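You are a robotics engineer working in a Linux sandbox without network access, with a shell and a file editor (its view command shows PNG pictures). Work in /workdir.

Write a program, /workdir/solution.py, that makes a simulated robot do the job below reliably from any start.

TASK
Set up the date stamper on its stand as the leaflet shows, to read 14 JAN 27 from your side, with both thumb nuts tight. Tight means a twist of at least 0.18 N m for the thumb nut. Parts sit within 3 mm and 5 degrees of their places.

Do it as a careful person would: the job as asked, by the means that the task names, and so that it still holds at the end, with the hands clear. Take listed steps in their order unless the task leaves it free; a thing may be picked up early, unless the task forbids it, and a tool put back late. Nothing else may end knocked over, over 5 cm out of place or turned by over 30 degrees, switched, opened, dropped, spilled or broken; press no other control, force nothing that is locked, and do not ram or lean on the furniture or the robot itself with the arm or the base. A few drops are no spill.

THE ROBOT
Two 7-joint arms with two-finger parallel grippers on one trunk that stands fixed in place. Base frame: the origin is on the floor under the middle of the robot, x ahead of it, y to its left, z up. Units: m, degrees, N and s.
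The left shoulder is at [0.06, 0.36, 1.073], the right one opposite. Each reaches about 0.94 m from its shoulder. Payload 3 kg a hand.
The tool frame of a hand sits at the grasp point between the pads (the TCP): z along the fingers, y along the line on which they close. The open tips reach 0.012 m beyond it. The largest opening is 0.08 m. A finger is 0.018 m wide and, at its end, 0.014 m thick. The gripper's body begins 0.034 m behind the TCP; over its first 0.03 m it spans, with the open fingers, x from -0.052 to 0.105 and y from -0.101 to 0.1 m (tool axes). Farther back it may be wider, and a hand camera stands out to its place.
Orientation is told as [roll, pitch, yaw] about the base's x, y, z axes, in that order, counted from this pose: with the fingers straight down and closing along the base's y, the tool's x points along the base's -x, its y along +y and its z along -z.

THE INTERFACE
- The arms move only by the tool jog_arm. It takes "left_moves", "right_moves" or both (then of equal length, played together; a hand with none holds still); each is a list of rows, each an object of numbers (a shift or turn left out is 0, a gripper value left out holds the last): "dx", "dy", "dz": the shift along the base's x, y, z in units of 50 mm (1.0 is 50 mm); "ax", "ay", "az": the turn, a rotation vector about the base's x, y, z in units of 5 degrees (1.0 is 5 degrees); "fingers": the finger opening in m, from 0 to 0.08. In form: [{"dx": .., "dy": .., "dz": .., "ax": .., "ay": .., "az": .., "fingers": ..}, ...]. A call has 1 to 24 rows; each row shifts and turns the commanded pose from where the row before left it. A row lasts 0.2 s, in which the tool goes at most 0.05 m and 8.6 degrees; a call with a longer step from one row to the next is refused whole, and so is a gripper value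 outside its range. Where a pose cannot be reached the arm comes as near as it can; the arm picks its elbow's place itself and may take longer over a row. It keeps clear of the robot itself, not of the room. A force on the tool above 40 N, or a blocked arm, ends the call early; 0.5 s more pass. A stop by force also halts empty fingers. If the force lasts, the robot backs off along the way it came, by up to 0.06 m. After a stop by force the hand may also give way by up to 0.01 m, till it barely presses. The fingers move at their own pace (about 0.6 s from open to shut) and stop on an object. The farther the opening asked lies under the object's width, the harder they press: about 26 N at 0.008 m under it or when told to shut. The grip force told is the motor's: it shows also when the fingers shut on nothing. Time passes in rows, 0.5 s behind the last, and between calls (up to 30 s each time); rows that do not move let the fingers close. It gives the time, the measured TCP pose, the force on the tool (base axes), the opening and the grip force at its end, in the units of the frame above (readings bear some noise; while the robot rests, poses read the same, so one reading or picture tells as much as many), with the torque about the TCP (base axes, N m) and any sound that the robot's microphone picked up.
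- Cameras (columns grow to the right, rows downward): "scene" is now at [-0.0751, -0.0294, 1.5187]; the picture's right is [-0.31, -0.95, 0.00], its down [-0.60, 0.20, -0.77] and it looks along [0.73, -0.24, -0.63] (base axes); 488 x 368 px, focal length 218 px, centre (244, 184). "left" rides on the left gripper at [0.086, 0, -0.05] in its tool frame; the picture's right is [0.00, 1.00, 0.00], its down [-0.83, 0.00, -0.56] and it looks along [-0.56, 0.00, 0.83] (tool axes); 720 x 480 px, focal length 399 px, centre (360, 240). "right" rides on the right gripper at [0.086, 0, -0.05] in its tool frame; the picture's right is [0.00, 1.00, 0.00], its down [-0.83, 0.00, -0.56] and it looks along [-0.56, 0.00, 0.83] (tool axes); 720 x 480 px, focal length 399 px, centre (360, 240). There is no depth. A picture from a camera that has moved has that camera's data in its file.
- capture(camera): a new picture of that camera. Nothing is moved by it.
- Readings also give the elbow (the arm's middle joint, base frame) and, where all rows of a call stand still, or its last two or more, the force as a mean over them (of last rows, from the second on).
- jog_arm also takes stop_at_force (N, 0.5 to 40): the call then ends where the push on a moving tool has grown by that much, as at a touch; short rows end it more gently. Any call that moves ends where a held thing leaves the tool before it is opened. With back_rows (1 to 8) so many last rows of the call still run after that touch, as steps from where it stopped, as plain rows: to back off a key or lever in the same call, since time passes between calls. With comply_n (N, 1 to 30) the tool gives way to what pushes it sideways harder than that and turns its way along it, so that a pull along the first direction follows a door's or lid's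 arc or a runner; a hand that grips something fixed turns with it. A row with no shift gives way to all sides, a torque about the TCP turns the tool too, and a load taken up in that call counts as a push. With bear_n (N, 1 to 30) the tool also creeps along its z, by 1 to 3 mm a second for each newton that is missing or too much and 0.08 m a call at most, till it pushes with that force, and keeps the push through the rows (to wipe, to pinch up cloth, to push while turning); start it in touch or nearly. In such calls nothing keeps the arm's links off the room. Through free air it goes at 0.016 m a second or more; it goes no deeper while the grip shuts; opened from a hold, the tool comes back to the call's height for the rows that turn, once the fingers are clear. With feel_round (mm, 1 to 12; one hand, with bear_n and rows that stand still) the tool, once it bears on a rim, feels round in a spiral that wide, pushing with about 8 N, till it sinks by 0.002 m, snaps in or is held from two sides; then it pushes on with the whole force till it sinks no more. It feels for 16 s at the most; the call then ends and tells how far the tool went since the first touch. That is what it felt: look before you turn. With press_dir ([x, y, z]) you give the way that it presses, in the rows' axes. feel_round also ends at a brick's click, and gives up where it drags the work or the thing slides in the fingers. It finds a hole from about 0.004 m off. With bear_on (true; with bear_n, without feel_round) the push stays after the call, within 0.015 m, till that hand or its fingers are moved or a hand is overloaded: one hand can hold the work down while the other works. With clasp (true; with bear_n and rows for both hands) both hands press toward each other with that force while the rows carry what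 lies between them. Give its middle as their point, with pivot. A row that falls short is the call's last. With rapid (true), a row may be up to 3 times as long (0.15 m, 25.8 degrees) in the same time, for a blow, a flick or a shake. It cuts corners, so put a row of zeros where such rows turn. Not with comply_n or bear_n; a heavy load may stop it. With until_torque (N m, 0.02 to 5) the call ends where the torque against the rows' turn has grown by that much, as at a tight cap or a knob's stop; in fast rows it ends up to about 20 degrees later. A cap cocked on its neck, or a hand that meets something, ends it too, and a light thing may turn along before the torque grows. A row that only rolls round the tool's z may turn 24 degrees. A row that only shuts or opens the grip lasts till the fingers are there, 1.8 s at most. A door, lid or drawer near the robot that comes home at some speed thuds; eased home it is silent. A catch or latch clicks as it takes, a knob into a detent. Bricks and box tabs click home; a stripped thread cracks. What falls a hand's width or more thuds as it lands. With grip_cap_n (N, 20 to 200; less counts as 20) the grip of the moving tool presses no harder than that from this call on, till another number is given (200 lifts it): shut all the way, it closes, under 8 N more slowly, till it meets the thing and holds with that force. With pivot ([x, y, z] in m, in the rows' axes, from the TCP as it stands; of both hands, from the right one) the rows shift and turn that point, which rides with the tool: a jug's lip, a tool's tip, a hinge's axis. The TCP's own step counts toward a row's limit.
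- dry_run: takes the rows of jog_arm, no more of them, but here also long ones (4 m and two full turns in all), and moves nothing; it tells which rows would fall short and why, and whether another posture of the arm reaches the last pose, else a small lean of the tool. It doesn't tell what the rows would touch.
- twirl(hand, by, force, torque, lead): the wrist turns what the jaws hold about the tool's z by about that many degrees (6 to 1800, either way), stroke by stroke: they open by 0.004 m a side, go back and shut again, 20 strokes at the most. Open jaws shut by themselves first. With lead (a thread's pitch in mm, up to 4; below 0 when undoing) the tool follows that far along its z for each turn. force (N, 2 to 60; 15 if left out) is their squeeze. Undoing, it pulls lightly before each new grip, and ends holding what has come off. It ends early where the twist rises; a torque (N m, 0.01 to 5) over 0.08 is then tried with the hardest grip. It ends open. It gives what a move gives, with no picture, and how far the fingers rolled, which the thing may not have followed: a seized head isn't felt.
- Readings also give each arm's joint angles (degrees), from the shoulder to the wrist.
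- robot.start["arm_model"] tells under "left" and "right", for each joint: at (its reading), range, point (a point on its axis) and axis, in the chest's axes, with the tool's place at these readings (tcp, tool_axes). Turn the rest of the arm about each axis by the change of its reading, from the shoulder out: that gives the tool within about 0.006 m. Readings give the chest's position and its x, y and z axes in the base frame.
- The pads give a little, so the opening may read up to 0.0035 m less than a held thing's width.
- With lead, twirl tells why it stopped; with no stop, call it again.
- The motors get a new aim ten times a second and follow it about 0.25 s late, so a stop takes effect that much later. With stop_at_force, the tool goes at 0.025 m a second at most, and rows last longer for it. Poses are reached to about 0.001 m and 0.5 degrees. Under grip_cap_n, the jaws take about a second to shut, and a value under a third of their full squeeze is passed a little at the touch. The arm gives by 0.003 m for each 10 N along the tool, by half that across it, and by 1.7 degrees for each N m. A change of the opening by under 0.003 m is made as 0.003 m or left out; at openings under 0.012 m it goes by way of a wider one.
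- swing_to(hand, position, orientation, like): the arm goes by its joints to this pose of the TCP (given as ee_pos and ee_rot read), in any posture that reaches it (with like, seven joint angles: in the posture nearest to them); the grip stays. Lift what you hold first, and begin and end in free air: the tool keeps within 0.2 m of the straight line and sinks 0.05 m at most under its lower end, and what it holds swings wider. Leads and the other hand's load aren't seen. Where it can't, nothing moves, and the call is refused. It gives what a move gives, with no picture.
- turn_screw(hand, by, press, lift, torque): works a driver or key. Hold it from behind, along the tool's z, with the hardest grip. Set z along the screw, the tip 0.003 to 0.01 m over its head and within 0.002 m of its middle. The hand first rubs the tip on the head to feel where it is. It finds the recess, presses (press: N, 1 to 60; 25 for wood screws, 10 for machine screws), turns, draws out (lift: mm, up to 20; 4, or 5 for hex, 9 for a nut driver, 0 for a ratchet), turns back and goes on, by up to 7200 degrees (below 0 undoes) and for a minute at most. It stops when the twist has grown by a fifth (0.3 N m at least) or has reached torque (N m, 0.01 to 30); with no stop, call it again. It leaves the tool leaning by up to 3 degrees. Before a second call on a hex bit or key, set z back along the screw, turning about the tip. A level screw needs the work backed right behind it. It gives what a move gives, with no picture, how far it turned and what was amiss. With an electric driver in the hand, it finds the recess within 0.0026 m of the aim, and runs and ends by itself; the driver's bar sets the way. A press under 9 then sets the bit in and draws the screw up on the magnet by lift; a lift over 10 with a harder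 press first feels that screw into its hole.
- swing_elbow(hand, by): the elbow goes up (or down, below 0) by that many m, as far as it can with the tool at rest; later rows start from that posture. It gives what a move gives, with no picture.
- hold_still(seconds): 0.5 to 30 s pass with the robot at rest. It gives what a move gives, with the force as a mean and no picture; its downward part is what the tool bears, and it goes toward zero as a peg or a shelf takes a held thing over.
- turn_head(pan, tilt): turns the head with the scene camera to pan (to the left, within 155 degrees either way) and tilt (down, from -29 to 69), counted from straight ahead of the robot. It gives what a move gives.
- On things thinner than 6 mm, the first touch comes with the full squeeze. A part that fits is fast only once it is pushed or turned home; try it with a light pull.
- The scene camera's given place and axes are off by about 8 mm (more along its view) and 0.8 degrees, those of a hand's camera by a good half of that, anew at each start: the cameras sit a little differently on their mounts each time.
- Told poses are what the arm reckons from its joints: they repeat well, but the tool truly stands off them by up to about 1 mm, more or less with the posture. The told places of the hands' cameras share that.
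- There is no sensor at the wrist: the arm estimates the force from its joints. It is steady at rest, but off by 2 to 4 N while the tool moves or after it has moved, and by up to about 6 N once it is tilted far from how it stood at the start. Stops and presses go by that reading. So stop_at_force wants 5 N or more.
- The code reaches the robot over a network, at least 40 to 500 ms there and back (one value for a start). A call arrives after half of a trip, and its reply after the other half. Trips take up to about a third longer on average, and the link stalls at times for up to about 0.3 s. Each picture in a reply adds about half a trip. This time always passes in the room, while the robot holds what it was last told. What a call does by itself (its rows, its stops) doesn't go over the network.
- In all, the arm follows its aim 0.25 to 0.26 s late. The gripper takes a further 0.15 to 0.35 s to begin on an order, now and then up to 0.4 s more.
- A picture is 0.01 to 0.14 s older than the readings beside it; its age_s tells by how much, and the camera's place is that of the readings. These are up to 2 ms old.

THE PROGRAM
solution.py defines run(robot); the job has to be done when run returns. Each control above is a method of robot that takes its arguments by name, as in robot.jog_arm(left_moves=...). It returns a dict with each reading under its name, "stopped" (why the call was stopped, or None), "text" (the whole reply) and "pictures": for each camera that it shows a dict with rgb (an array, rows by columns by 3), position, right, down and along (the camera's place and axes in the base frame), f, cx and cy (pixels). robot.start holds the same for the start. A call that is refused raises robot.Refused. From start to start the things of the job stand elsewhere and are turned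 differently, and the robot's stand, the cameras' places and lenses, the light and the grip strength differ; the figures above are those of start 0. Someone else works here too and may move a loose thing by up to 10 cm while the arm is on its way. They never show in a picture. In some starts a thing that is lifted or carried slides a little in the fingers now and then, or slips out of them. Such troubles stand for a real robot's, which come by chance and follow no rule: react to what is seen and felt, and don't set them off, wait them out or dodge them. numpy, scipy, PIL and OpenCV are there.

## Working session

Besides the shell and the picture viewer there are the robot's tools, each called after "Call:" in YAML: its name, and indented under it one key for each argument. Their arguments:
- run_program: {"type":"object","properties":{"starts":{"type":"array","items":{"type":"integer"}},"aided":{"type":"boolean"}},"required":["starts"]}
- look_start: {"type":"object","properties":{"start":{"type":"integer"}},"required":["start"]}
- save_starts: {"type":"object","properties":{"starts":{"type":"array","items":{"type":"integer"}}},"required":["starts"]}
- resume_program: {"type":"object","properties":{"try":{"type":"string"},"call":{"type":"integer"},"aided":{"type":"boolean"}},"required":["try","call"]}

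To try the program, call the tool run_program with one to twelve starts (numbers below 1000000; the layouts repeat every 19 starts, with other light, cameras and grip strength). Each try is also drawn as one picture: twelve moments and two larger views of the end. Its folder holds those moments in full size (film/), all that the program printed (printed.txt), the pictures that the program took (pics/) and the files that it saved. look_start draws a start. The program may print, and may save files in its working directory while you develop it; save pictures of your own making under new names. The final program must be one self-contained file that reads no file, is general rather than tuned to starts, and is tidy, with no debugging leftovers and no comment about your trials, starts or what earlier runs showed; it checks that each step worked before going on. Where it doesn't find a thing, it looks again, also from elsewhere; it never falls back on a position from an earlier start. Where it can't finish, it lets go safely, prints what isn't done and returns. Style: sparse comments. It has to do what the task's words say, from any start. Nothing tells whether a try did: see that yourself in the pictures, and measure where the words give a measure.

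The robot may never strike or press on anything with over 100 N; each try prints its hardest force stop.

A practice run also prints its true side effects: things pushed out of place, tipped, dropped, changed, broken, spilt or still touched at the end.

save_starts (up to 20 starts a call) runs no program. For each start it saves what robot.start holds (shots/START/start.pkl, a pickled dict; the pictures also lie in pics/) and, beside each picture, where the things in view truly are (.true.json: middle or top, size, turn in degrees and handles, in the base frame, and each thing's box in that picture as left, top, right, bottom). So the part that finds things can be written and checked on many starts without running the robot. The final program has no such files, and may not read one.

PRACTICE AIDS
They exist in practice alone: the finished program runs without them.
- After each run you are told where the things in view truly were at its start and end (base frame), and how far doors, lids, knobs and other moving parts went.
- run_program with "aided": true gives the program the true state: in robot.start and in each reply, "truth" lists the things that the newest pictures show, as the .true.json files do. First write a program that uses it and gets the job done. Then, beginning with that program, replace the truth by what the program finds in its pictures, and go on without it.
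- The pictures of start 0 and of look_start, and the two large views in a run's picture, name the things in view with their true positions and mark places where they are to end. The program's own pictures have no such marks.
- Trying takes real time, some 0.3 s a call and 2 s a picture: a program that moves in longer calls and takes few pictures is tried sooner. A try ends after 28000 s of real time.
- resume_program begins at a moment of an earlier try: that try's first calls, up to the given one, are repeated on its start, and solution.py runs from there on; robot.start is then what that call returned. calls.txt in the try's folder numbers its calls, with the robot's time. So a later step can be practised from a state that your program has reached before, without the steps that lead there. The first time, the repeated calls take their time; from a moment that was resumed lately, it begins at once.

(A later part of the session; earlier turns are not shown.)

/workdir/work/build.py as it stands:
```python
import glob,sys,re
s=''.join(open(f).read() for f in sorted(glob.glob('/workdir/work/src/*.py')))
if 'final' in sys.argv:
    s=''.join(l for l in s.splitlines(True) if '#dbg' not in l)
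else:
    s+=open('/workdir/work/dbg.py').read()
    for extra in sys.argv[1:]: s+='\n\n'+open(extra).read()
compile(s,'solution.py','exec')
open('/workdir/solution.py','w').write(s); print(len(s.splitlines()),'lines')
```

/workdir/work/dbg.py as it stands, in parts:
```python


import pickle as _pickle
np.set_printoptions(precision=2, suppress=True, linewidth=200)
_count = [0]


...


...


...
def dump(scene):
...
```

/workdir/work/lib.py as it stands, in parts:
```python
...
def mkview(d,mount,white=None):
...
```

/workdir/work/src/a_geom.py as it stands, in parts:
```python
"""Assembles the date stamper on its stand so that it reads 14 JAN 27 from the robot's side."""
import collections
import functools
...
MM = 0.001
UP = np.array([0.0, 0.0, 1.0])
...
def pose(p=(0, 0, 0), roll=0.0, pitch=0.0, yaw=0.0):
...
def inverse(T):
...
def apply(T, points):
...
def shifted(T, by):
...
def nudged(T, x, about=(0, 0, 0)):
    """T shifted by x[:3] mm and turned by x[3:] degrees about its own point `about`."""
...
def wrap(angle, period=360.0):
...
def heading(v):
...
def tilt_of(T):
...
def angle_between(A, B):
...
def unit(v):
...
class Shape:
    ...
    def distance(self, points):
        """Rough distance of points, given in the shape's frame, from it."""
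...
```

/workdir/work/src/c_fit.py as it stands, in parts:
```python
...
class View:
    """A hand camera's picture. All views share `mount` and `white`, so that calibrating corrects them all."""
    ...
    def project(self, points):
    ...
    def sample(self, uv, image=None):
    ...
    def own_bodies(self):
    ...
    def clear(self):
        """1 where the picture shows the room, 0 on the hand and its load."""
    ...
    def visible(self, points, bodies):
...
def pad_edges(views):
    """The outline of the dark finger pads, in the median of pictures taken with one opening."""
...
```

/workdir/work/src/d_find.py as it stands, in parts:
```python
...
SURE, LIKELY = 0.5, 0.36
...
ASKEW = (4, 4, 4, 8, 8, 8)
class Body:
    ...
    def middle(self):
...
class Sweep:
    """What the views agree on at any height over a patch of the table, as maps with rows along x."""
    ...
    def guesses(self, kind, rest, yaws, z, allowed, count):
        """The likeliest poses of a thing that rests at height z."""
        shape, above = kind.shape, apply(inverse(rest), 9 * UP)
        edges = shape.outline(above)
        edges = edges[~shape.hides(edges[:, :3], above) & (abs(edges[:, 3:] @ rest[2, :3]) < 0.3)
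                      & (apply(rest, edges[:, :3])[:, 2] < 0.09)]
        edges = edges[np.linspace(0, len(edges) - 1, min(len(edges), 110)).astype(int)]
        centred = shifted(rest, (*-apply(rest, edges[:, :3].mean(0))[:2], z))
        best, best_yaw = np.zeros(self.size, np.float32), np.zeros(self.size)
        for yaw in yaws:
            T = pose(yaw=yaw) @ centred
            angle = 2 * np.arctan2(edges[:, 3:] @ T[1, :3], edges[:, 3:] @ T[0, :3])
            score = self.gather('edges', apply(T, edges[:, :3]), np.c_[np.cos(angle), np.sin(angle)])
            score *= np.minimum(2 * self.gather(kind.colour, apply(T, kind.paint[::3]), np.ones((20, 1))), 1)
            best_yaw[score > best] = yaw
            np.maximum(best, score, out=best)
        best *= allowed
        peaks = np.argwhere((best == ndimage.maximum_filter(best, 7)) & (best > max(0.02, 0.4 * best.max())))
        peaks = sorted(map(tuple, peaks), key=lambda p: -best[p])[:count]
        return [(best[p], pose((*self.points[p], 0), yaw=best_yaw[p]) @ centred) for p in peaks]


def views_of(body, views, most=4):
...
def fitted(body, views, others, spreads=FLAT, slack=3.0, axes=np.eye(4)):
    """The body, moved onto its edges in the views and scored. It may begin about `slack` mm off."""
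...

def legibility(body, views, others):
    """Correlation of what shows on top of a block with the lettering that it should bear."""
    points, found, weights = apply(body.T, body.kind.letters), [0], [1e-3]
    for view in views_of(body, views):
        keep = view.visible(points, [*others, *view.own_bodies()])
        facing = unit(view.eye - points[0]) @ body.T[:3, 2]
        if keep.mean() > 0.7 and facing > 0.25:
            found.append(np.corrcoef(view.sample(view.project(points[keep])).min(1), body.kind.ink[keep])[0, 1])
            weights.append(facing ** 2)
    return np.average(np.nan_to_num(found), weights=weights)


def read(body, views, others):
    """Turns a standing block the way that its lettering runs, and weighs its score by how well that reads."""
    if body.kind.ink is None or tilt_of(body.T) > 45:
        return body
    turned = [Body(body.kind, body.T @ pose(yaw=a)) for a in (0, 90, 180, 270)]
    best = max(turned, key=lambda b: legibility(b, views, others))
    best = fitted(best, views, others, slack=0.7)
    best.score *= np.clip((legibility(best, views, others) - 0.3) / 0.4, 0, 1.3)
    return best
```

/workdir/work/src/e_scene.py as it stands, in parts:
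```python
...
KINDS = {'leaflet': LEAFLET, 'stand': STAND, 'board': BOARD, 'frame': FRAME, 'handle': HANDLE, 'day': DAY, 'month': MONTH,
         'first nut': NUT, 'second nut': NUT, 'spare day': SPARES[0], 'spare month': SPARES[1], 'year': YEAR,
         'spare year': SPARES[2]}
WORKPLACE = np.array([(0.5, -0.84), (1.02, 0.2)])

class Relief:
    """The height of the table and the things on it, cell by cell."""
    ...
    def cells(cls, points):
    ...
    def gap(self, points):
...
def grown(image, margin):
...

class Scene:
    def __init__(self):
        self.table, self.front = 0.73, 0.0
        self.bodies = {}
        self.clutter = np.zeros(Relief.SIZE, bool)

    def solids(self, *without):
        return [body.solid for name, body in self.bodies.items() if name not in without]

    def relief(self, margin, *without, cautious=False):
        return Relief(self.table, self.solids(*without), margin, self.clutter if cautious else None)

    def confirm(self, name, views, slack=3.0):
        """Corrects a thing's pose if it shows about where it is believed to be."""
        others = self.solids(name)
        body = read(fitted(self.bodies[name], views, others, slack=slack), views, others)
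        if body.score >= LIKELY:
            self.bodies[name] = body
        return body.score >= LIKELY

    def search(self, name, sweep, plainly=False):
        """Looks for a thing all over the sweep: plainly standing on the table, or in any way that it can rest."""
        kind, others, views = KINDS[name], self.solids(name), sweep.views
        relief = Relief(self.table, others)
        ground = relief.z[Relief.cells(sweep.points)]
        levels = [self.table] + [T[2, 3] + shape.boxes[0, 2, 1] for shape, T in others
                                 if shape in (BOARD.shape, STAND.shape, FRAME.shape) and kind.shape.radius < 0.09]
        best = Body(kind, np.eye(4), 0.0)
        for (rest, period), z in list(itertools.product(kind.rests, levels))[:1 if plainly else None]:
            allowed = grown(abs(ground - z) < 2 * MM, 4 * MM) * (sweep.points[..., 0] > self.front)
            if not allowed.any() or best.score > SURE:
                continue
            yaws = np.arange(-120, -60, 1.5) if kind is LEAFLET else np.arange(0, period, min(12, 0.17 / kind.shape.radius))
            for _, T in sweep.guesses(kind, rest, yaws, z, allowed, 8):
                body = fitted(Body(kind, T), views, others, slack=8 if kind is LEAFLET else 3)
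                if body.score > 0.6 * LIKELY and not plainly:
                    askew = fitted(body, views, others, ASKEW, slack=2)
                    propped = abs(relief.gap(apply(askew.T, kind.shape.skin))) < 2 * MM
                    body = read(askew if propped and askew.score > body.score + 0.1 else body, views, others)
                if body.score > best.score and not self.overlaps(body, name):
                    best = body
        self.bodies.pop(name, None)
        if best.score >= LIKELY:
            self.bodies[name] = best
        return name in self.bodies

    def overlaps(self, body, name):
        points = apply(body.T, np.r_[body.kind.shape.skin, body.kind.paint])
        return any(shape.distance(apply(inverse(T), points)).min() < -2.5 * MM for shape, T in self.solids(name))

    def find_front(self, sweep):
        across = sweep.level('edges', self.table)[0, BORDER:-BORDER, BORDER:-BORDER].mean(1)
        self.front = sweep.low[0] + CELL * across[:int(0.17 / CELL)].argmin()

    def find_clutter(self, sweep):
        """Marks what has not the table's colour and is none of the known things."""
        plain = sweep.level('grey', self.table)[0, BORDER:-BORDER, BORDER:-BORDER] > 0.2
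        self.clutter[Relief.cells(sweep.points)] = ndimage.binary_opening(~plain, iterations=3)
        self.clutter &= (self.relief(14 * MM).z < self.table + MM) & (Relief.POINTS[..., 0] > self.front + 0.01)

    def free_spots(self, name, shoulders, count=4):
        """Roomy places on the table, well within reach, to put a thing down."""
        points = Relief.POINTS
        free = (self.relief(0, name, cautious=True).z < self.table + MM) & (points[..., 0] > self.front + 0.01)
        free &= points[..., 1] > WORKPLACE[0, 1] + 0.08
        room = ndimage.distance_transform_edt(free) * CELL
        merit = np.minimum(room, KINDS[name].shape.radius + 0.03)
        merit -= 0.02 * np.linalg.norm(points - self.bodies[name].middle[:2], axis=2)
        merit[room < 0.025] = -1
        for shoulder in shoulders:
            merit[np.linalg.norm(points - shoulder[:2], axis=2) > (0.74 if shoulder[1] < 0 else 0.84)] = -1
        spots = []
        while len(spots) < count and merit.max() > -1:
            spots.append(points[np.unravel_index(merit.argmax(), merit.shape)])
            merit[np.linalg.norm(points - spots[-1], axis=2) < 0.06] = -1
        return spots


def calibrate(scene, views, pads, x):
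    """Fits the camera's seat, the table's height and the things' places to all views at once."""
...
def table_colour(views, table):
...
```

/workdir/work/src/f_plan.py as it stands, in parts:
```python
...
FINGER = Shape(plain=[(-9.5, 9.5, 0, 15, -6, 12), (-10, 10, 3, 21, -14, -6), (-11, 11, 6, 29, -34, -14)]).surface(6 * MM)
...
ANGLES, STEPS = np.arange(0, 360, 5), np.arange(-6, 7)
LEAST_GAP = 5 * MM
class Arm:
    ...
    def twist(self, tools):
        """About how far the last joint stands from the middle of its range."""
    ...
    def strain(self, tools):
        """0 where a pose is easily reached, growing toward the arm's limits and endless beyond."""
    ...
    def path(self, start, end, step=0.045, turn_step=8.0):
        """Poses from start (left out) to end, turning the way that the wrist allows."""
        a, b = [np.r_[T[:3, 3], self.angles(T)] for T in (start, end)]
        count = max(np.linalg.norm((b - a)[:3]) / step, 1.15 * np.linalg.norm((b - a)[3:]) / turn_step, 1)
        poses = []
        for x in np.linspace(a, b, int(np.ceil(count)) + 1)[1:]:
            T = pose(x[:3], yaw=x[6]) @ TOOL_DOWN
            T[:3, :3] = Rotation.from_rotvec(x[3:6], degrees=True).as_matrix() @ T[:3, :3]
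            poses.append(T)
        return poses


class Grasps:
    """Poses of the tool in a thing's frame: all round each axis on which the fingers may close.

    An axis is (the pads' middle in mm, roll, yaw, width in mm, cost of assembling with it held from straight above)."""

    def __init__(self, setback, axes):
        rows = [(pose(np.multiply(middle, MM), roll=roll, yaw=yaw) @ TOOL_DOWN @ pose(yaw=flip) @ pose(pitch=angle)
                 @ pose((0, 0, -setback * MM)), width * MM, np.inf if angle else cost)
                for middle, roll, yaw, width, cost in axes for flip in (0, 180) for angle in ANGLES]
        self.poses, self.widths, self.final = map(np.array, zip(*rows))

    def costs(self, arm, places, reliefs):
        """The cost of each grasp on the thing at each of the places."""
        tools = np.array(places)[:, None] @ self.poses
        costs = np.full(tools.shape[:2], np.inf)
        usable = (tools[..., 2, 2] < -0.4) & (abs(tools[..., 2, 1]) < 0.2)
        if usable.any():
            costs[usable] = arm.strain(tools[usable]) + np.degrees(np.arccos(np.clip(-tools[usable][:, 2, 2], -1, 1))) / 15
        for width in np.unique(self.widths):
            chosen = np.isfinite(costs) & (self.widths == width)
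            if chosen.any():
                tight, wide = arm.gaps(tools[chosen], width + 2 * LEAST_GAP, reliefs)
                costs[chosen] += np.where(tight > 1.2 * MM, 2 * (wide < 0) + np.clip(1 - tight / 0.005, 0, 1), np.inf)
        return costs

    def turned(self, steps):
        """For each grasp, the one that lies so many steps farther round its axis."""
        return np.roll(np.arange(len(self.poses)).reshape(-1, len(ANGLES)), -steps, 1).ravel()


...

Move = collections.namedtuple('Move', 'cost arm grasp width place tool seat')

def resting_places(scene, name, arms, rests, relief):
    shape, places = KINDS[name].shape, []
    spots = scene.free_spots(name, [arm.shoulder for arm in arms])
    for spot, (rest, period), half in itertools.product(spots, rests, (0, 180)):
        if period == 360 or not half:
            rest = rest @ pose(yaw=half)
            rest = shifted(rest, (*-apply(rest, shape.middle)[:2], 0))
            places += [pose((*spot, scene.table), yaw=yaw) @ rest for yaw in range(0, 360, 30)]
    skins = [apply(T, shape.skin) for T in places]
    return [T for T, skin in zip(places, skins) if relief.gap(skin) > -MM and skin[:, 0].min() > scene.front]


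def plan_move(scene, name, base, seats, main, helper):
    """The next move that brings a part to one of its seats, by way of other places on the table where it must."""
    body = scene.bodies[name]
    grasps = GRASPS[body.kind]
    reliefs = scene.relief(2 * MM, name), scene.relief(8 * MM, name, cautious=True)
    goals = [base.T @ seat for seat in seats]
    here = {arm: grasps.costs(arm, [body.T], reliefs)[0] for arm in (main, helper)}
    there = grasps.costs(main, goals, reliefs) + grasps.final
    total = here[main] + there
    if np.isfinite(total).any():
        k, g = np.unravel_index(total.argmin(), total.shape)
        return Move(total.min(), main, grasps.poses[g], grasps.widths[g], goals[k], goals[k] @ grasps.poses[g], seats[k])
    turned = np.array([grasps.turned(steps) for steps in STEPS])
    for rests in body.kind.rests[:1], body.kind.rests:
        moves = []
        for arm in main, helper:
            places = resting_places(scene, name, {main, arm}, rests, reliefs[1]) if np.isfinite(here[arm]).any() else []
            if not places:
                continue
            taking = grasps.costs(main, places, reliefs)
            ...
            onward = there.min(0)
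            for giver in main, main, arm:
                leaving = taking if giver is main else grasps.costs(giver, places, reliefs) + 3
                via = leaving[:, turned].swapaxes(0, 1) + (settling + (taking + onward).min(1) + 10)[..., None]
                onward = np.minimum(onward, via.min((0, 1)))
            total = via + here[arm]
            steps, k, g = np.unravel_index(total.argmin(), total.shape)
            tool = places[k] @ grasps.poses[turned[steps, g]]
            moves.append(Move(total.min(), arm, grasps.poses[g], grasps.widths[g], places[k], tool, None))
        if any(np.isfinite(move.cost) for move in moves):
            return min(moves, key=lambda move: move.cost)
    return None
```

View /workdir/work/v0.png

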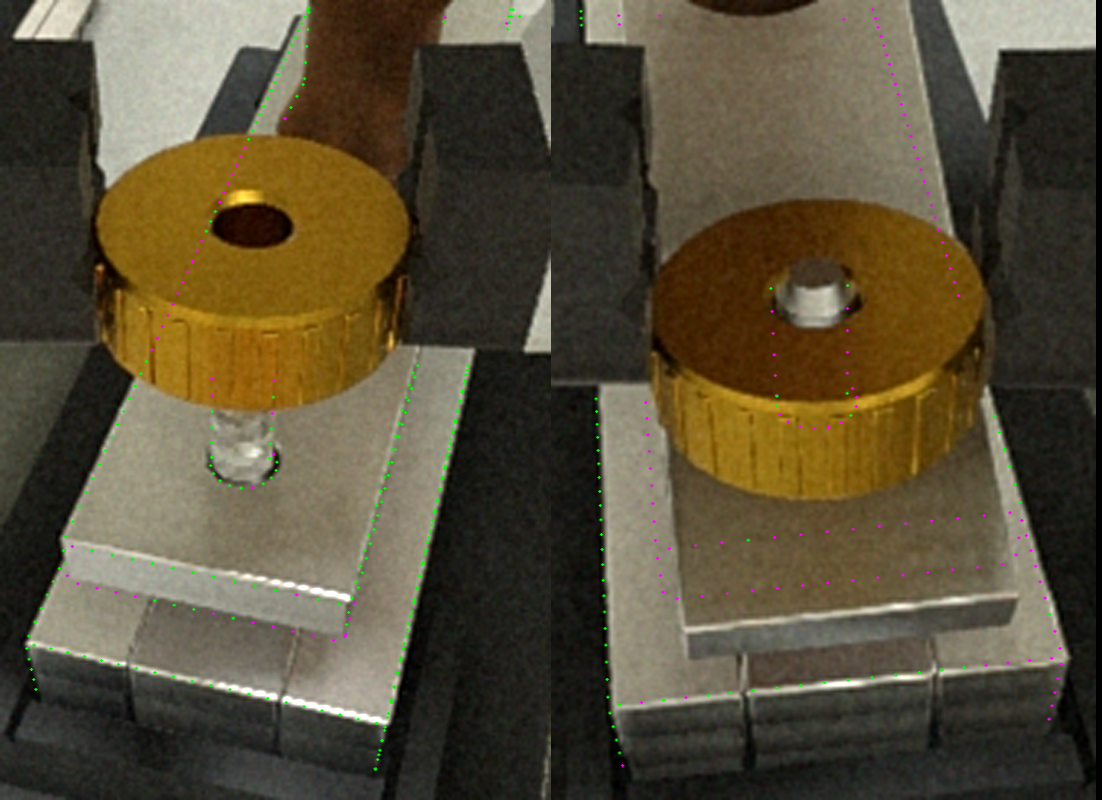

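```bash
cd /workdir/work && python3 - <<'E'
p='src/d_find.py'; s=open(p).read()
a=s.index("def legibility(")
s=s[:a]+'''def legibility(body, views, others):
    """Correlation of what shows on top of a block with the lettering that it should bear; middling if the top is hidden."""
    points, found, weights = apply(body.T, body.kind.letters), [0.62], [1e-3]
    for view in views_of(body, views):
        keep = view.visible(points, [*others, *view.own_bodies()])
        facing = unit(view.eye - points[0]) @ body.T[:3, 2]
        if keep.mean() > 0.7 and facing > 0.25:
            found.append(np.corrcoef(view.sample(view.project(points[keep])).min(1), body.kind.ink[keep])[0, 1])
            weights.append(facing ** 2)
    return np.average(np.nan_to_num(found), weights=weights)


def read(body, views, others):
    """Turns a standing block the way that its lettering runs, and weighs its score by how well that reads."""
    if body.kind.ink is None or tilt_of(body.T) > 45:
        return body
    turned = [Body(body.kind, body.T @ pose(yaw=a)) for a in (0, 90, 180, 270)]
    best = max(turned, key=lambda b: round(legibility(b, views, others), 2))
    best = fitted(best, views, others, slack=0.7)
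    best.score *= np.clip((legibility(best, views, others) - 0.3) / 0.4, 0, 1.3)
    return best
'''
open(p,'w').write(s)

p='src/e_scene.py'; s=open(p).read()
s=s.replace('''WORKPLACE = np.array''','''BLOCKS, NUTS = ('day', 'month', 'year'), ('first nut', 'second nut')

# In the leaflet's order: each part's base, its places on that, and its height over them where it first meets the base (mm).
Seat = collections.namedtuple('Seat', 'base places entry')
SEATS = {'frame': Seat('stand', [(0, 0, 29.7)], 6),
         **{name: Seat('frame', [(x, 0, -4.3)], 18.3) for name, x in zip(BLOCKS, (-29.5, 0, 29.5))},
         'handle': Seat('frame', [(0, 0, 26.7)], 17.3),
         **{name: Seat('frame', [(x, 0, 32.3) for x in STUDS], 11.7) for name in NUTS}}
THREAD_START = 7 * MM
WORKPLACE = np.array''')
a=s.index("class Scene:"); b=s.index("    def find_front(")
s=s[:a]+'''class Scene:
    def __init__(self):
        self.table, self.front = 0.73, 0.0
        self.bodies = {}
        self.doubted = []
        self.clutter = np.zeros(Relief.SIZE, bool)

    def solids(self, *without):
        return [body.solid for name, body in self.bodies.items() if name not in without]

    def relief(self, margin, *without, cautious=False):
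        return Relief(self.table, self.solids(*without), margin, self.clutter if cautious else None)

    def goals(self, name, turns=None):
        """The poses in which a part counts as seated, with the date reading from the robot's side."""
        base = self.bodies[SEATS[name].base].T
        base = base @ pose(yaw=180) if base[1, 0] > 0 else base
        turns = turns or {FRAME: (0, 180), HANDLE: (0, 180), NUT: range(0, 360, 15)}.get(KINDS[name], (0,))
        goals = [base @ pose(np.multiply(place, MM), yaw=yaw) for place in SEATS[name].places for yaw in turns]
        rivals = [self.bodies[n].middle for n in NUTS if name in NUTS and n != name and n in self.bodies]
        return [T for T in goals if all(np.linalg.norm(T[:2, 3] - p[:2]) > 6 * MM for p in rivals)]

    def sits(self, name):
        base = SEATS[name].base
        if name not in self.bodies or base not in self.bodies or base in SEATS and not self.sits(base):
            return False
        T = self.bodies[name].T
        for goal in self.goals(name):
            off = (T - goal)[:3, 3]
            if name in NUTS:
                off[2] -= np.clip(off[2], 0, THREAD_START)
            if np.linalg.norm(off) < 2.8 * MM and angle_between(T, goal) < (11 if name in NUTS else 4):
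                return True
        return False

    def judged(self, name, T, views, slack=3.0, floor=None):
        """The thing fitted to the views from about T on: level as it is, or askew where that is clearly better."""
        others = self.solids(name)
        body = fitted(Body(KINDS[name], T), views, others, slack=slack)
        if body.score < 0.6 * LIKELY:
            return body
        if floor is not None:
            askew = fitted(body, views, others, ASKEW, slack=2)
            if askew.score > body.score + 0.1 and floor.gap(apply(askew.T, body.kind.shape.skin)) < 2 * MM:
                body = askew
        return read(body, views, others)

    def confirm(self, name, views, slack=3.0, least=LIKELY, askew=False):
        """Corrects the pose of a thing, and of what sits on it, if it shows about where it is believed to be."""
        old = self.bodies[name]
        body = self.judged(name, old.T, views, slack, self.relief(0, name) if askew else None)
        log('    confirm', name, body.score, (body.T - old.T)[:3, 3] / MM, angle_between(body.T, old.T))  #dbg
        if body.score < least:
            return False
        if name in ('stand', 'frame') and angle_between(body.T, old.T) < 20:
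            for part in [part for part in SEATS if self.sits(part)]:
                self.bodies[part] = Body(KINDS[part], body.T @ inverse(old.T) @ self.bodies[part].T)
        self.bodies[name] = body
        return True

    def search(self, name, sweep, hints=(), plainly=False):
        """Looks for a thing at the hinted poses, then all over: plainly standing on the table, or in any way that it can rest."""
        kind, floor = KINDS[name], self.relief(0, name)
        ground = floor.z[Relief.cells(sweep.points)]
        levels = [self.table] + [T[2, 3] + shape.boxes[0, 2, 1] for shape, T in self.solids(name)
                                 if shape in (BOARD.shape, STAND.shape, FRAME.shape) and kind.shape.radius < 0.09]

        def rounds():
            yield hints
            for (rest, period), z in list(itertools.product(kind.rests, levels))[:1 if plainly else None]:
                allowed = grown(abs(ground - z) < 2 * MM, 4 * MM) * (sweep.points[..., 0] > self.front)
                yaws = np.arange(-120, -60, 1.5) if kind is LEAFLET else np.arange(0, period, min(12, 0.17 / kind.shape.radius))
                yield sweep.guesses(kind, rest, yaws, z, allowed, 8) if allowed.any() else []

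        def merit(body):
            return body.score * 0.8 ** sum(np.linalg.norm(body.middle - p) < 6 * MM for p in self.doubted)

        best = Body(kind, np.eye(4), 0.0)
        for guesses in rounds():
            for T in guesses:
                body = self.judged(name, T, sweep.views, 8 if kind is LEAFLET else 3, None if plainly else floor)
                if body.score >= LIKELY and merit(body) > merit(best) and not self.overlaps(body, name):
                    best = body
            if merit(best) > SURE:
                break
        self.bodies.pop(name, None)
        if best.score:
            self.bodies[name] = best

    def overlaps(self, body, name):
        points = apply(body.T, np.r_[body.kind.shape.skin, body.kind.paint])
        return points[:, 2].min() < self.table - 3 * MM or any(
            np.linalg.norm(apply(T, shape.middle) - body.middle) < 8 * MM or shape.distance(apply(inverse(T), points)).min() < -3 * MM
            for shape, T in self.solids(name)) and body.kind is not LEAFLET

    def take_stock(self, views, held=None):
        """Keeps the things that still show where they were, and searches for the others."""
        sweep, known = Sweep(views, *WORKPLACE), dict(self.bodies)
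        covered = [name for name in BLOCKS if self.sits(name)]
        for name in known:
            doubted = any(np.linalg.norm(known[name].middle - p) < 6 * MM for p in self.doubted)
            if name == held or doubted or not self.confirm(name, views, least=SURE):
                del self.bodies[name]
        for name in KINDS:
            if name in covered and self.sits('handle'):
                self.bodies[name] = Body(KINDS[name], self.goals(name)[0])
            if name in self.bodies or name == held:
                continue
            hints = [known[name].T] if name in known else []
            if name in SEATS and SEATS[name].base in self.bodies and known:
                heights = np.linspace(0, THREAD_START, 4) if name in NUTS else [0]
                hints += [shifted(T, z * UP) for T in self.goals(name, (0,)) for z in heights]
            self.search(name, sweep, hints)
        self.find_clutter(sweep)

'''+s[b:]
s=s.replace('''    def free_spots(self, name, shoulders, count=4):
        """Roomy places on the table, well within reach, to put a thing down."""''','''    def free_spots(self, name, near, shoulders, count=4):
        """Roomy places on the table, well within reach, to put a thing down."""''')
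s=s.replace("points - self.bodies[name].middle[:2], axis=2)","points - near[:2], axis=2)")
s=s.replace('''        return points[:, 2].min() < self.table - 3 * MM or any(
            np.linalg.norm(apply(T, shape.middle) - body.middle) < 8 * MM or shape.distance(apply(inverse(T), points)).min() < -3 * MM
            for shape, T in self.solids(name)) and body.kind is not LEAFLET
''','''        return points[:, 2].min() < self.table - 3 * MM or any(
            np.linalg.norm(apply(T, shape.middle) - body.middle) < 8 * MM
            or shape.distance(apply(inverse(T), points)).min() < -3 * MM for shape, T in self.solids(name))
''')
open(p,'w').write(s)

p='src/d_find.py'; s=open(p).read()
s=s.replace("return [(best[p], pose((*self.points[p], 0), yaw=best_yaw[p]) @ centred) for p in peaks]","return [pose((*self.points[p], 0), yaw=best_yaw[p]) @ centred for p in peaks]")
open(p,'w').write(s)

p='src/f_plan.py'; s=open(p).read()
s=s.replace("'cost arm grasp width place tool seat'","'cost arm grasp width place tool final'")
s=s.replace("spots = scene.free_spots(name, [arm.shoulder for arm in arms])","spots = scene.free_spots(name, scene.bodies[name].middle, [arm.shoulder for arm in arms])")
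s=s.replace('''def plan_move(scene, name, base, seats, main, helper):
    """The next move that brings a part to one of its seats, by way of other places on the table where it must."""''','''def plan_move(scene, name, goals, main, helper, direct=True):
    """The next move that brings a part to one of its goals, by way of other places on the table where it must."""''')
s=s.replace("    goals = [base.T @ seat for seat in seats]\n","")
s=s.replace("    if np.isfinite(total).any():\n        k, g","    if direct and np.isfinite(total).any():\n        k, g")
s=s.replace("goals[k] @ grasps.poses[g], seats[k])","goals[k] @ grasps.poses[g], True)")
s=s.replace("places[k], tool, None))","places[k], tool, False))")
s=s.replace('''class Grasps:''','''    def free_arc(self, point, opening, relief):
        """The upright tool at that point, turned so that it can roll far clockwise, and by how many degrees."""
        tools = np.array([pose(point, yaw=-yaw) @ TOOL_DOWN for yaw in ANGLES])
        free = np.isfinite(self.strain(tools)) & (abs(self.twist(tools)) < 145) & (self.gaps(tools, opening, [relief])[0] > 4.5 * MM)
        runs = [np.argmin(np.roll(free, -k)) for k in range(len(free))]
        arc = min(5 * (max(runs) - 1), 180)
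        return tools[(np.argmax(runs) + (max(runs) - 1 - arc // 5) // 2) % len(tools)], arc


class Grasps:''').replace("        return poses\n\n\n    def free_arc","        return poses\n\n    def free_arc")
open(p,'w').write(s)
E
cat > src/g_hand.py <<'E'


# ---------------------------------------------------------------- moving and looking

STILL = {'dx': 0.0}


class Surprise(Exception):
    """Things are not as they were believed to be."""


class Hand(Arm):
    """An arm at work. `tool` is its measured pose, `aim` the commanded one."""

    def __init__(self, robot, side):
        super().__init__(side)
        self.robot = robot
        self.mount, self.white, self.calibrated = CAMERA_MOUNT.copy(), np.ones(3, np.float32), False
        self.home = pose((0.45, 0.45 * self.sign, 1.06)) @ TOOL_DOWN
        self.note(robot.start)
        self.aim = self.tool

    def note(self, reply):
        self.tool = pose(reply[self.side + '_ee_pos'], *reply[self.side + '_ee_rot']) @ TOOL_DOWN
        self.opening = reply[self.side + '_grip_width']
        self.torque = reply[self.side + '_wrist_torque'][2]
        self.stopped = reply.get('stopped')
        self.reply, self.force = reply, np.array(reply[self.side + '_force'])  #dbg

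    def rows(self, poses):
        steps = [np.r_[(b - a)[:3, 3] / 0.05, Rotation.from_matrix(b[:3, :3] @ a[:3, :3].T).as_rotvec(degrees=True) / 5]
                 for a, b in zip([self.aim, *poses], poses)]
        return [dict(zip(('dx', 'dy', 'dz', 'ax', 'ay', 'az'), map(float, step))) for step in steps]

    def jog(self, rows, **options):
        """Plays the rows, and tells whether they ran to their end."""
        for k in range(0, len(rows), 24):
            self.note(self.robot.jog_arm(**{self.side + '_moves': rows[k:k + 24]}, **options))
            if self.stopped:
                if 'as much as was asked' not in self.stopped: log('  STOPPED:', self.stopped, self.tool[:3, 3] / MM, self.force)  #dbg
                self.aim = self.tool
                return False
        for row in rows:
            self.aim = shifted(self.aim, [0.05 * row.get(key, 0) for key in ('dx', 'dy', 'dz')])
            spin = Rotation.from_rotvec([5 * row.get(key, 0) for key in ('ax', 'ay', 'az')], degrees=True)
            self.aim[:3, :3] = spin.as_matrix() @ self.aim[:3, :3]
        return True

    def play(self, rows):
        if not self.jog(rows):
            raise Surprise(f'the arm was stopped ({self.stopped})')

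    def move(self, target, opening=None, step=0.045):
        """Goes through free air and comes to rest."""
        for _ in range(2):
            rows = self.rows(self.path(self.aim, target, step)) + [STILL] * 2
            if opening is not None:
                rows[0]['fingers'] = float(opening)
            self.play(rows)
            miss = (self.tool - target)[:3, 3]
            if np.linalg.norm(miss) < 1.5 * MM and angle_between(target, self.tool) < 1:
                self.aim = shifted(target, 0.3 * miss)
                return
            log('  short by', miss / MM, angle_between(target, self.tool), self.reply[self.side + '_joint angles'], self.reply['text'][-200:] if np.linalg.norm(miss) > 4 * MM else '')  #dbg
            self.aim = self.tool
        if np.linalg.norm(miss) > 3 * MM or angle_between(target, self.tool) > 2:
            self.refused.append(target)
            raise Surprise('the arm fell short')

    def feel(self, target):
        """Goes on slowly, and stops where it is held up twice running."""
        for _ in range(2):
            if self.jog(self.rows(self.path(self.aim, target, 4 * MM)), stop_at_force=7):
                break
            if np.linalg.norm((target - self.tool)[:3, 3]) < 5 * MM:
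                break
        return np.linalg.norm((target - self.tool)[:3, 3])

    def grip(self, opening):
        """Takes any push off the tool, then moves the fingers."""
        relax = self.rows(self.path(self.aim, self.tool)) if np.linalg.norm((self.aim - self.tool)[:3, 3]) > MM else []
        self.jog(relax + [{'fingers': float(opening)}, STILL, STILL])

    def reaches(self, poses):
        way = [T for a, b in zip([self.aim, *poses], poses) for T in self.path(a, b, 0.25, 50)]
        text = self.robot.dry_run(**{self.side + '_moves': self.rows(way)[:24]})['text']
        if 'fall short' in text: log('  dry run', text[:300])  #dbg
        return 'fall short' not in text

    def look(self):
        picture = self.robot.capture(camera=self.side)['pictures'][self.side]
        keep(picture, self)  #dbg
        return View(picture, self.tool, self.opening, self.mount, self.white)


def sink(depth):
    return [{'dz': -float(depth) / 0.05}, STILL]


def roll(angle, step=22.5):
    """Rows that turn the upright tool clockwise."""
    count = int(np.ceil(abs(angle) / step))
    return [{'az': -float(angle) / count / 5}] * count
E
cat > src/h_job.py <<'E'


# ---------------------------------------------------------------- the job

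# Places of the tool (x, y, z, pitch, yaw) from which the table is looked over.
SURVEY = [(0.6, -0.58, 0.96, 12, 0), (0.6, -0.33, 0.96, 12, 0), (0.6, -0.08, 0.96, 12, 0), (0.7, -0.2, 0.96, 0, 80),
          (0.74, -0.08, 0.98, 0, 0), (0.74, -0.33, 0.98, 0, 0), (0.74, -0.58, 0.98, 0, 0), (0.7, -0.38, 0.96, 0, -80)]
SECOND_SURVEY = [(0.66, -0.68, 0.94, 0, 0), (0.66, -0.46, 0.94, 0, 0), (0.66, -0.24, 0.94, 0, 0), (0.66, 0.0, 0.94, 0, 0),
                 (0.68, -0.05, 0.96, 0, 100), (0.72, -0.25, 0.96, 0, 180), (0.72, -0.5, 0.96, 0, 180), (0.68, -0.55, 0.96, 0, -70)]
LEFT_SURVEY = [(0.58, 0.12, 0.97, 6, -60), (0.6, 0.04, 0.96, 12, 0), (0.64, 0.0, 0.96, 0, -40), (0.6, -0.06, 0.96, 0, -80),
               (0.56, -0.1, 0.96, 6, -10)]
NUT_GRIP, NUT_OPENING, PITCH = 17.5 * MM, 38 * MM, 1.0 * MM
TIGHT = 0.18
ROUNDS = 14


class Job:
    def __init__(self, robot):
        self.scene = Scene()
        self.right, self.left = Hand(robot, 'right'), Hand(robot, 'left')
        self.hand, self.held, self.load = self.right, None, None
        self.tight = set()

    # ------------------------------------------------------------ seeing

    def views_from(self, places):
        views = []
        for x, y, z, pitch, yaw in places:
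            self.travel(pose((x, y, z), pitch=pitch, yaw=yaw) @ TOOL_DOWN, None if self.held else 0.08)
            views.append(self.hand.look())
            views[-1].held = [(KINDS[self.held].shape, self.load)] if self.held else []
        return views

    def seat_camera(self, views):
        pads = pad_edges(views)
        seat = seat_camera(pads)
        self.hand.mount[:], self.hand.white[:] = nudged(CAMERA_MOUNT, seat), table_colour(views, self.scene.table)
        self.hand.calibrated = True
        log(self.hand.side, 'camera', seat, self.hand.white)  #dbg
        return pads, seat

    def first_survey(self):
        """Calibrates the right camera on its fingers and on the larger things, and finds everything."""
        scene, views = self.scene, self.views_from(SURVEY)
        pads, seat = self.seat_camera(views)
        sweep = Sweep(views, *WORKPLACE)
        for name in 'stand', 'board', 'frame', 'handle':
            scene.search(name, sweep, plainly=True)
        self.hand.mount[:] = calibrate(scene, views, pads, seat)
        scene.bodies.clear()
        scene.find_front(Sweep(views, *WORKPLACE))
        scene.take_stock(views)
        self.hand.mount[:] = calibrate(scene, views, pads, seat)

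    def look_round(self):
        """Brings the picture of the table up to date, with the hands empty."""
        self.withdraw()
        if self.hand is self.left and self.held:
            self.set_down()
        self.use(self.right)
        if self.right.calibrated:
            self.scene.take_stock(self.views_from(SURVEY), self.held)
        else:
            self.first_survey()
        if self.held:
            self.set_down()
        if self.missing():
            self.scene.take_stock(self.views_from(SECOND_SURVEY))
        dump(self.scene)  #dbg
        if self.missing():
            raise Surprise('not found: ' + ', '.join(self.missing()))

    def missing(self):
        return [name for name in ('stand', 'leaflet', *SEATS) if name not in self.scene.bodies]

    def look(self):
        """A picture, from which the pose of the held part in the fingers is corrected."""
        view = self.hand.look()
        if self.held:
            body, others = Body(KINDS[self.held], view.tool @ self.load), self.scene.solids(self.held)
            seen = fitted(body, [view], others, (1, 0.3, 0.05, 0.2, 0.5, 0.5), 1.0, view.tool)
            slid = fitted(body, [view], others, (4, 0.3, 4, 0.5, 10, 1), 4.0, view.tool)
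            log('    held', seen.score, slid.score, (inverse(view.tool) @ slid.T - self.load)[:3, 3] / MM, angle_between(slid.T, body.T))  #dbg
            seen = slid if slid.score > seen.score + 0.05 else seen
            if seen.score < LIKELY:
                raise Surprise(f'the {self.held} has slipped in the fingers')
            self.load = inverse(view.tool) @ seen.T
            view.held = [(body.kind.shape, self.load)]
        return view

    def sight(self, name, slack=3.0, askew=False):
        """Corrects a thing's pose from close by, and makes sure that it has stayed about where it was."""
        before = self.scene.bodies[name]
        if not self.scene.confirm(name, [self.look()], slack, askew=askew):
            self.scene.doubted.append(before.middle)
            raise Surprise(f'the {name} is not where it was')
        now = self.scene.bodies[name]
        if np.linalg.norm(now.middle - before.middle) > 8 * MM or name not in NUTS and angle_between(now.T, before.T) > 15:
            raise Surprise(f'the {name} has moved')

    # ------------------------------------------------------------ moving

    def load_points(self):
        return apply(self.load, KINDS[self.held].shape.skin) if self.held else np.zeros((0, 3))

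    def travel(self, target, opening=None):
        """Goes up, across and down, no higher than the things on the way ask."""
        hand = self.hand
        relief = self.scene.relief(8 * MM, cautious=True)
        if np.linalg.norm((target - hand.aim)[:2, 3]) > 20 * MM:
            relief.z = np.maximum(relief.z, self.scene.table + (28 if self.held else 48) * MM)
        way = np.array([hand.aim, *hand.path(hand.aim, target, 6 * MM, 3)])
        gaps = hand.gaps(way, max(hand.opening, opening or 0), [relief], self.load_points())[0]
        if gaps.min() > 8 * MM:
            return hand.move(target, opening)
        cruise = (way[:, 2, 3] - gaps).max() + 12 * MM
        if cruise > hand.aim[2, 3]:
            hand.move(shifted(hand.aim, UP * (cruise - hand.aim[2, 3])), step=0.03)
        hand.move(shifted(target, UP * max(0, cruise - target[2, 3])), opening)
        if cruise > target[2, 3]:
            hand.move(target, step=0.02)

    def withdraw(self):
        """Lets go of what is not carried, and rises clear of the table."""
        hand = self.hand
        if self.held and hand.opening < 4 * MM:
            self.held = None
        if not self.held and 4 * MM < hand.opening < 0.07:
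            hand.grip(hand.opening + LEAST_GAP)
        hand.move(shifted(hand.tool, UP * max(0.88 - hand.tool[2, 3], 0)), step=0.02)

    def use(self, hand):
        """Parks the other arm, and has this one's camera ready."""
        if hand is not self.hand:
            self.travel(self.hand.home)
            self.hand = hand
        if hand is self.left and not hand.calibrated:
            self.seat_camera(self.views_from(LEFT_SURVEY))

    def above(self, tool, name):
        """The tool raised till its fingers are well over the thing."""
        top = apply(self.scene.bodies[name].T, KINDS[name].shape.skin)[:, 2].max()
        return shifted(tool, UP * max(top + 28 * MM - tool[2, 3], 20 * MM))

    # ------------------------------------------------------------ handling

    def pick(self, name, move):
        hand, scene = self.hand, self.scene

        def tool():
            return scene.bodies[name].T @ move.grasp

        relief = scene.relief(4 * MM, name)
        opening = next((w for w in move.width + np.array([26, 20, 14]) * MM
                        if hand.gaps(tool()[None], w, [relief])[0, 0] > MM), move.width + 2 * LEAST_GAP)
        self.travel(self.above(tool(), name), opening)
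        self.sight(name)
        hand.move(self.above(tool(), name))
        if hand.feel(tool()) > 2 * MM:
            raise Surprise(f'the hand met something on its way down to the {name}')
        self.sight(name)
        hand.move(tool())
        hand.grip(0)
        log('  grip', hand.opening / MM, hand.reply[hand.side + '_finger_force'], hand.force)  #dbg
        body = fitted(scene.bodies[name], [hand.look()], scene.solids(name), slack=2)
        log('  in hand', body.score, (move.grasp @ inverse(hand.tool) @ body.T)[:3, 3] / MM, angle_between(body.T @ move.grasp, hand.tool))  #dbg
        if abs(hand.opening - move.width) > 4.5 * MM or body.score < LIKELY:
            raise Surprise(f'the fingers missed the {name}')
        del scene.bodies[name]
        self.held, self.load = name, inverse(hand.tool) @ body.T
        hand.move(shifted(hand.aim, 15 * MM * UP), step=8 * MM)
        self.look()

    def let_go(self, place):
        """Opens and rises, and sees whether the part has come to rest at that place."""
        hand, name = self.hand, self.held
        hand.grip(hand.opening + 2 * LEAST_GAP)
        self.held, self.scene.bodies[name] = None, Body(KINDS[name], place)
        hand.move(self.above(hand.aim, name), step=12 * MM)
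        self.sight(name, askew=True)

    def put_down(self, tool, place):
        hand, shape = self.hand, KINDS[self.held].shape
        self.travel(shifted(tool, 18 * MM * UP))
        lowest = apply(tool, np.r_[self.load_points(), FINGER * (1, 0, 1)])[:, 2].min()
        if hand.feel(shifted(tool, (self.scene.table - lowest - 3 * MM) * UP)) > 14 * MM:
            raise Surprise(f'something is in the way of the {self.held}')
        log('  down', (hand.tool - tool)[:3, 3] / MM, hand.force)  #dbg
        self.let_go(shifted(place, (apply(hand.tool @ self.load, shape.middle) - apply(place, shape.middle)) * (1, 1, 0)))

    def set_down(self):
        """Puts the held part on a free spot of the table, tilted as it is."""
        hand, scene, load = self.hand, self.scene, self.load_points()
        tools = []
        for spot in scene.free_spots(self.held, hand.tool[:3, 3], [hand.shoulder]):
            for yaw in range(0, 360, 15):
                points = apply(pose(yaw=yaw) @ hand.aim, load)
                tools.append(shifted(pose(yaw=yaw) @ hand.aim, np.r_[spot - points[:, :2].mean(0), scene.table - points[:, 2].min()]))
        tools = np.reshape(tools, (-1, 4, 4))
        gaps = hand.gaps(tools, hand.opening + 2 * LEAST_GAP, [scene.relief(m * MM, cautious=True) for m in (3, 12, 25)], load)
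        costs = np.where(gaps[0] > -3 * MM, hand.strain(tools) + (gaps < -3 * MM).sum(0) + abs(hand.twist(tools)) / 200, np.inf)
        if not np.isfinite(costs).any():
            raise Surprise(f'there is no room to put the {self.held} down')
        self.put_down(tools[costs.argmin()], tools[costs.argmin()] @ self.load)

    def insert(self, goal):
        """Brings the held part home, aiming by the camera and trying a little aside where it catches."""
        hand, scene, name = self.hand, self.scene, self.held
        base, entry = SEATS[name].base, SEATS[name].entry * MM
        depth, arc = 0, 0
        if name in NUTS:
            depth = THREAD_START
            start, arc = hand.free_arc(goal[:3, 3] + (depth + NUT_GRIP) * UP, NUT_OPENING, scene.relief(8 * MM, cautious=True))
            goal = pose(goal[:3, 3], yaw=heading((start @ self.load)[:, 0]))
        seat = inverse(scene.bodies[base].T) @ goal

        def tool(height, aside=(0, 0)):
            return shifted(scene.bodies[base].T @ seat, (*np.multiply(aside, MM), height)) @ inverse(self.load)

        self.travel(tool(entry + 15 * MM))
        self.sight(base)
        for aside in (0, 0), (0, 0), (0.7, 0), (-0.7, 0), (0, 0.7), (0, -0.7):
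            hand.move(tool(entry + 3 * MM, aside), step=8 * MM)
            self.sight(base, slack=1.5)
            hand.move(tool(entry + 1.5 * MM, aside), step=8 * MM)
            hand.feel(tool(depth - 3.5 * MM, aside))
            log('  sunk', (hand.tool - tool(depth))[:3, 3] / MM, hand.force)  #dbg
            if hand.tool[2, 3] - tool(depth)[2, 3] < 2 * MM:
                break
        else:
            raise Surprise(f'the {name} does not go home')
        if arc > 0:
            hand.grip(0)
            hand.play(sink(3 * MM) + roll(arc, 12) + [STILL])
        self.let_go(shifted(scene.bodies[base].T @ seat, (depth - PITCH * arc / 360) * UP))
        if not scene.sits(name):
            raise Surprise(f'the {name} does not sit right')

    def plan(self, name, goals, direct=True):
        """The next move for a part, of those that the robot confirms to be in reach."""
        for _ in range(8):
            move = plan_move(self.scene, name, goals, self.right, self.left, direct)
            if move is None:
                return None
            tool = self.scene.bodies[name].T @ move.grasp
            over, beyond = shifted(tool, 0.06 * UP), shifted(move.tool, 0.04 * UP)
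            if not move.arm.reaches([over, tool]):
                move.arm.refused.append(tool)
            elif not move.arm.reaches([over, beyond, move.tool]):
                move.arm.refused.append(move.tool)
            else:
                return move
        return None

    def carry(self, name, move):
        log(name.upper(), move.cost, move.arm.side, 'lean', 180 - tilt_of(self.scene.bodies[name].T @ move.grasp), 180 - tilt_of(move.tool), 'seat' if move.final else move.place[:3, 3])  #dbg
        self.use(move.arm)
        self.pick(name, move)
        if move.final:
            self.insert(move.place)
        else:
            self.put_down(move.tool, move.place)

    def prepare(self):
        """Moves those parts to a roomier place that the growing stamper would hem in."""
        for name in SEATS:
            future = copy.copy(self.scene)
            future.bodies = dict(self.scene.bodies)
            for earlier in itertools.takewhile(lambda part: part != name, SEATS):
                if not future.sits(earlier):
                    future.bodies[earlier] = Body(KINDS[earlier], future.goals(earlier)[0])
            if not self.scene.sits(name) and plan_move(future, name, future.goals(name), self.right, self.left) is None:
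                move = self.plan(name, future.goals(name), direct=False)
                if move:
                    self.carry(name, move)

    def fit(self, name):
        for _ in range(6):
            if self.scene.sits(name):
                return
            move = self.plan(name, self.scene.goals(name))
            if move is None:
                raise Surprise(f'there is no way to take the {name} to its place')
            self.carry(name, move)
        raise Surprise(f'the {name} is not in its place')

    # ------------------------------------------------------------ the nuts

    def straddle(self, name, descent=0.0):
        """Sets the open fingers round a nut on its stud; tells how far they can roll from there."""
        hand, scene = self.hand, self.scene
        point = scene.bodies[name].T[:3, 3] + NUT_GRIP * UP
        start, arc = hand.free_arc(point - descent * UP, NUT_OPENING, scene.relief(8 * MM, name, cautious=True))
        if arc < 30:
            raise Surprise(f'there is no room to turn the {name}')
        start = shifted(start, descent * UP)
        if np.linalg.norm((start - hand.aim)[:3, 3]) > 5 * MM or angle_between(start, hand.aim) > 5:
            self.travel(shifted(start, 22 * MM * UP), NUT_OPENING)
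            self.sight('frame')
        if hand.feel(pose(scene.bodies[name].T[:3, 3] - point + NUT_GRIP * UP) @ start) > 2 * MM:
            raise Surprise(f'the hand met something on its way down to the {name}')
        return arc

    def gauge(self, name, arc):
        """Finds a nut on its stud from both ends of a roll; tells its height over the handle's plate."""
        hand, scene = self.hand, self.scene
        views = [hand.look()]
        hand.play(roll(min(arc, 90)) + [STILL] * 2)
        views.append(hand.look())
        hand.play(roll(-min(arc, 90)))
        nut = max((fitted(Body(NUT, shifted(scene.bodies[name].T, z * MM * UP)), views, scene.solids(name),
                          (1.5, 1.5, 2, 0.02, 0.02, 0.02), 1.5) for z in (0, 2, -2, 4)), key=lambda body: body.score)
        if nut.score < LIKELY or not scene.confirm('frame', views, 1.5):
            raise Surprise(f'the {name} is not on its stud')
        scene.bodies[name] = nut
        plate = fitted(scene.bodies['handle'], views, scene.solids('handle'), (1, 1, 1, 0.3, 1, 0.5), 1.5)
        height = apply(inverse(plate.T), nut.T[:3, 3])[2] - HANDLE.shape.boxes[0, 2, 1]
        log('  gauge', nut.score, nut.T[:3, 3] / MM, 'over plate', height / MM, 'over seat', (nut.T - scene.goals(name)[0])[2, 3] / MM, 'plate', plate.score, tilt_of(plate.T), 'arc', arc)  #dbg
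        return height

    def run_down(self, name):
        """Turns a nut down till it all but meets the plate; any farther would tip the handle while the other is off."""
        hand, scene = self.hand, self.scene
        arc = self.straddle(name)
        for _ in range(6):
            descent = min(self.gauge(name, arc) - 0.5 * MM, 4.5 * MM)
            if descent < 0.4 * MM:
                return
            arc = self.straddle(name, descent)
            strokes = int(np.ceil(descent / PITCH * 360 / arc))
            for _ in range(strokes):
                angle = descent / PITCH * 360 / strokes
                hand.play([{'fingers': 0.0}] + sink(3 * MM + descent / strokes) + roll(angle) + [STILL] + sink(-3 * MM)
                          + [{'fingers': NUT_OPENING}] + roll(-angle))
            scene.bodies[name].T = shifted(scene.bodies[name].T, -descent * UP)
        raise Surprise(f'the {name} does not run down')

    def tighten(self, name):
        """Turns a nut, bearing down so that the frame stays in its cradles, until it holds against the full grip."""
        hand = self.hand
        arc = self.straddle(name)
        self.gauge(name, arc)
        angle = min(self.straddle(name), 45)
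        for stroke in range(24):
            idle = hand.torque
            hand.play([{'fingers': 0.0}] + sink(6 * MM))
            if abs(hand.opening - 26 * MM) > 4.5 * MM:
                raise Surprise(f'the fingers missed the {name}')
            height, ts = hand.tool[2, 3], [idle, hand.torque]
            for _ in range(3):
                hand.play(roll(angle / 3, 4) + [STILL])
                ts.append(hand.torque)
                ts.append(wrap(heading(hand.tool[:, 0]) - heading(hand.aim[:, 0])))
            sunk = height - hand.tool[2, 3]
            log('  stroke', stroke, np.array(ts), 'sunk', sunk / MM, hand.force)  #dbg
            hand.play(sink(-6 * MM) + [{'fingers': NUT_OPENING}] + roll(-angle))
            if sunk > 1.8 * MM:
                self.tight.add(name)
                return
        raise Surprise(f'the {name} does not get tight')

    # ------------------------------------------------------------ the whole

    def inspect(self):
        scene = self.scene
        x, y, _ = scene.bodies['stand'].middle
        views = self.views_from([(x - 0.04, y + side * 0.04, scene.table + 0.17, 0, side * 35) for side in (-1, 1)])
        for name in 'stand', 'frame', 'handle', *NUTS:
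            if not scene.confirm(name, views, askew=name in SEATS) or name in SEATS and not scene.sits(name):
                raise Surprise(f'the {name} has left its place')

    def assemble(self):
        self.prepare()
        for name in SEATS:
            self.fit(name)
            if name in NUTS:
                self.use(self.right)
                self.run_down(name)
        for name in NUTS[1], NUTS[0], NUTS[1]:
            self.tighten(name)
        self.inspect()

    def leave(self):
        """Puts down what is still held, and parks the arm."""
        for step in self.withdraw, lambda: self.held and self.set_down(), self.withdraw, lambda: self.travel(self.hand.home):
            with contextlib.suppress(Surprise):
                step()


def run(robot):
    job = Job(robot)
    job.left.move(job.left.home)
    for _ in range(ROUNDS):
        try:
            job.look_round()
            job.assemble()
            break
        except (Surprise, robot.Refused) as surprise:
            print('Looking again:', surprise)
            log('SURPRISE', surprise)  #dbg
            if _ >= MAX_ROUNDS: break  #dbg
    job.leave()
    undone = [f'the {name} is not seated' for name in SEATS if not job.scene.sits(name)]
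    undone += [f'the {name} is not tight' for name in NUTS if name not in job.tight]
    print('Not done: ' + '; '.join(undone) if undone else 'The stamper is set up, and both nuts are tight.')
E
sed -i 's/^import collections$/import collections\nimport contextlib\nimport copy/' src/a_geom.py
cat >> dbg.py <<'E'


MAX_ROUNDS = 4
E
python3 build.py
cat > t1.py <<'E'
from lib import *
def log(*a): pass
for run in sys.argv[1:]:
    mount=CAMERA_MOUNT.copy(); white=np.ones(3,np.float32); t=time.time()
    V=[mkview(load(f),mount,white) for f in sorted(glob.glob(f'../runs/{run}/v*.pkl'))[:8]]
    sc=Scene(); pads=pad_edges(V); x=seat_camera(pads)
    mount[:]=nudged(CAMERA_MOUNT,x); white[:]=table_colour(V,sc.table)
    sw=Sweep(V,*WORKPLACE); out=[]
    for name in ('stand','board','frame','handle'): sc.search(name,sw,plainly=True)
    mount[:]=calibrate(sc,V,pads,x); sc.bodies={}
    sc.find_front(Sweep(V,*WORKPLACE)); sc.take_stock(V)
    mount[:]=calibrate(sc,V,pads,x); t1=time.time()
    for name in KINDS:
        b=sc.bodies.get(name)
        out.append(name+' MISSING;' if b is None else f"{name} {b.score:.2f} {b.middle[0]*1000:.0f},{b.middle[1]*1000:.0f} t{tilt_of(b.T):.0f};")
    print(run,f'{t1-t:.0f}s table {sc.table:.4f} front {sc.front:.3f}',*out)
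    s=int(run.split('start')[1])%19
    pickle.dump((sc.table,sc.front,{n:b.T for n,b in sc.bodies.items()},sc.clutter),open(f'scene{s}.pkl','wb'))
E
python3 t1.py 011_start0 008_start4 008_start16
```

```text
1555 lines
011_start0 28s table 0.7291 front 0.548 leaflet 0.73 905,-281 t61; stand 0.61 744,-332 t0; board 0.60 700,-96 t0; frame 0.67 605,-298 t0; handle 0.61 751,-578 t0; day 0.83 790,-164 t0; month 0.64 589,-168 t0; first nut 0.68 618,-560 t0; second nut 0.66 626,-443 t0; spare day 0.71 673,-151 t0; spare month 0.80 728,-96 t0; year 0.72 633,36 t0; spare year 0.71 673,-41 t0;
008_start4 32s table 0.7294 front 0.550 leaflet 0.73 901,-254 t61; stand 0.60 734,-314 t0; board 0.62 700,-95 t0; frame 0.65 625,-305 t0; handle 0.62 733,-556 t0; day 0.82 598,-111 t0; month 0.64 793,-189 t83; first nut 0.68 572,-295 t0; second nut 0.64 710,-448 t0; spare day 0.74 672,-150 t0; spare month 0.84 727,-95 t0; year 0.84 788,26 t0; spare year 0.78 672,-40 t0;
008_start16 28s table 0.7290 front 0.548 leaflet 0.75 899,-274 t61; stand 0.64 750,-353 t0; board 0.65 699,-47 t0; frame 0.74 638,-332 t0; handle 0.66 912,-576 t0; day 0.88 746,-159 t0; month 0.88 712,38 t1; first nut 0.70 707,-522 t0; second nut 0.66 624,-476 t0; spare day 0.83 680,-106 t0; spare month 0.86 726,-43 t0; year 0.69 689,-176 t0; spare year 0.80 664,3 t0;
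```

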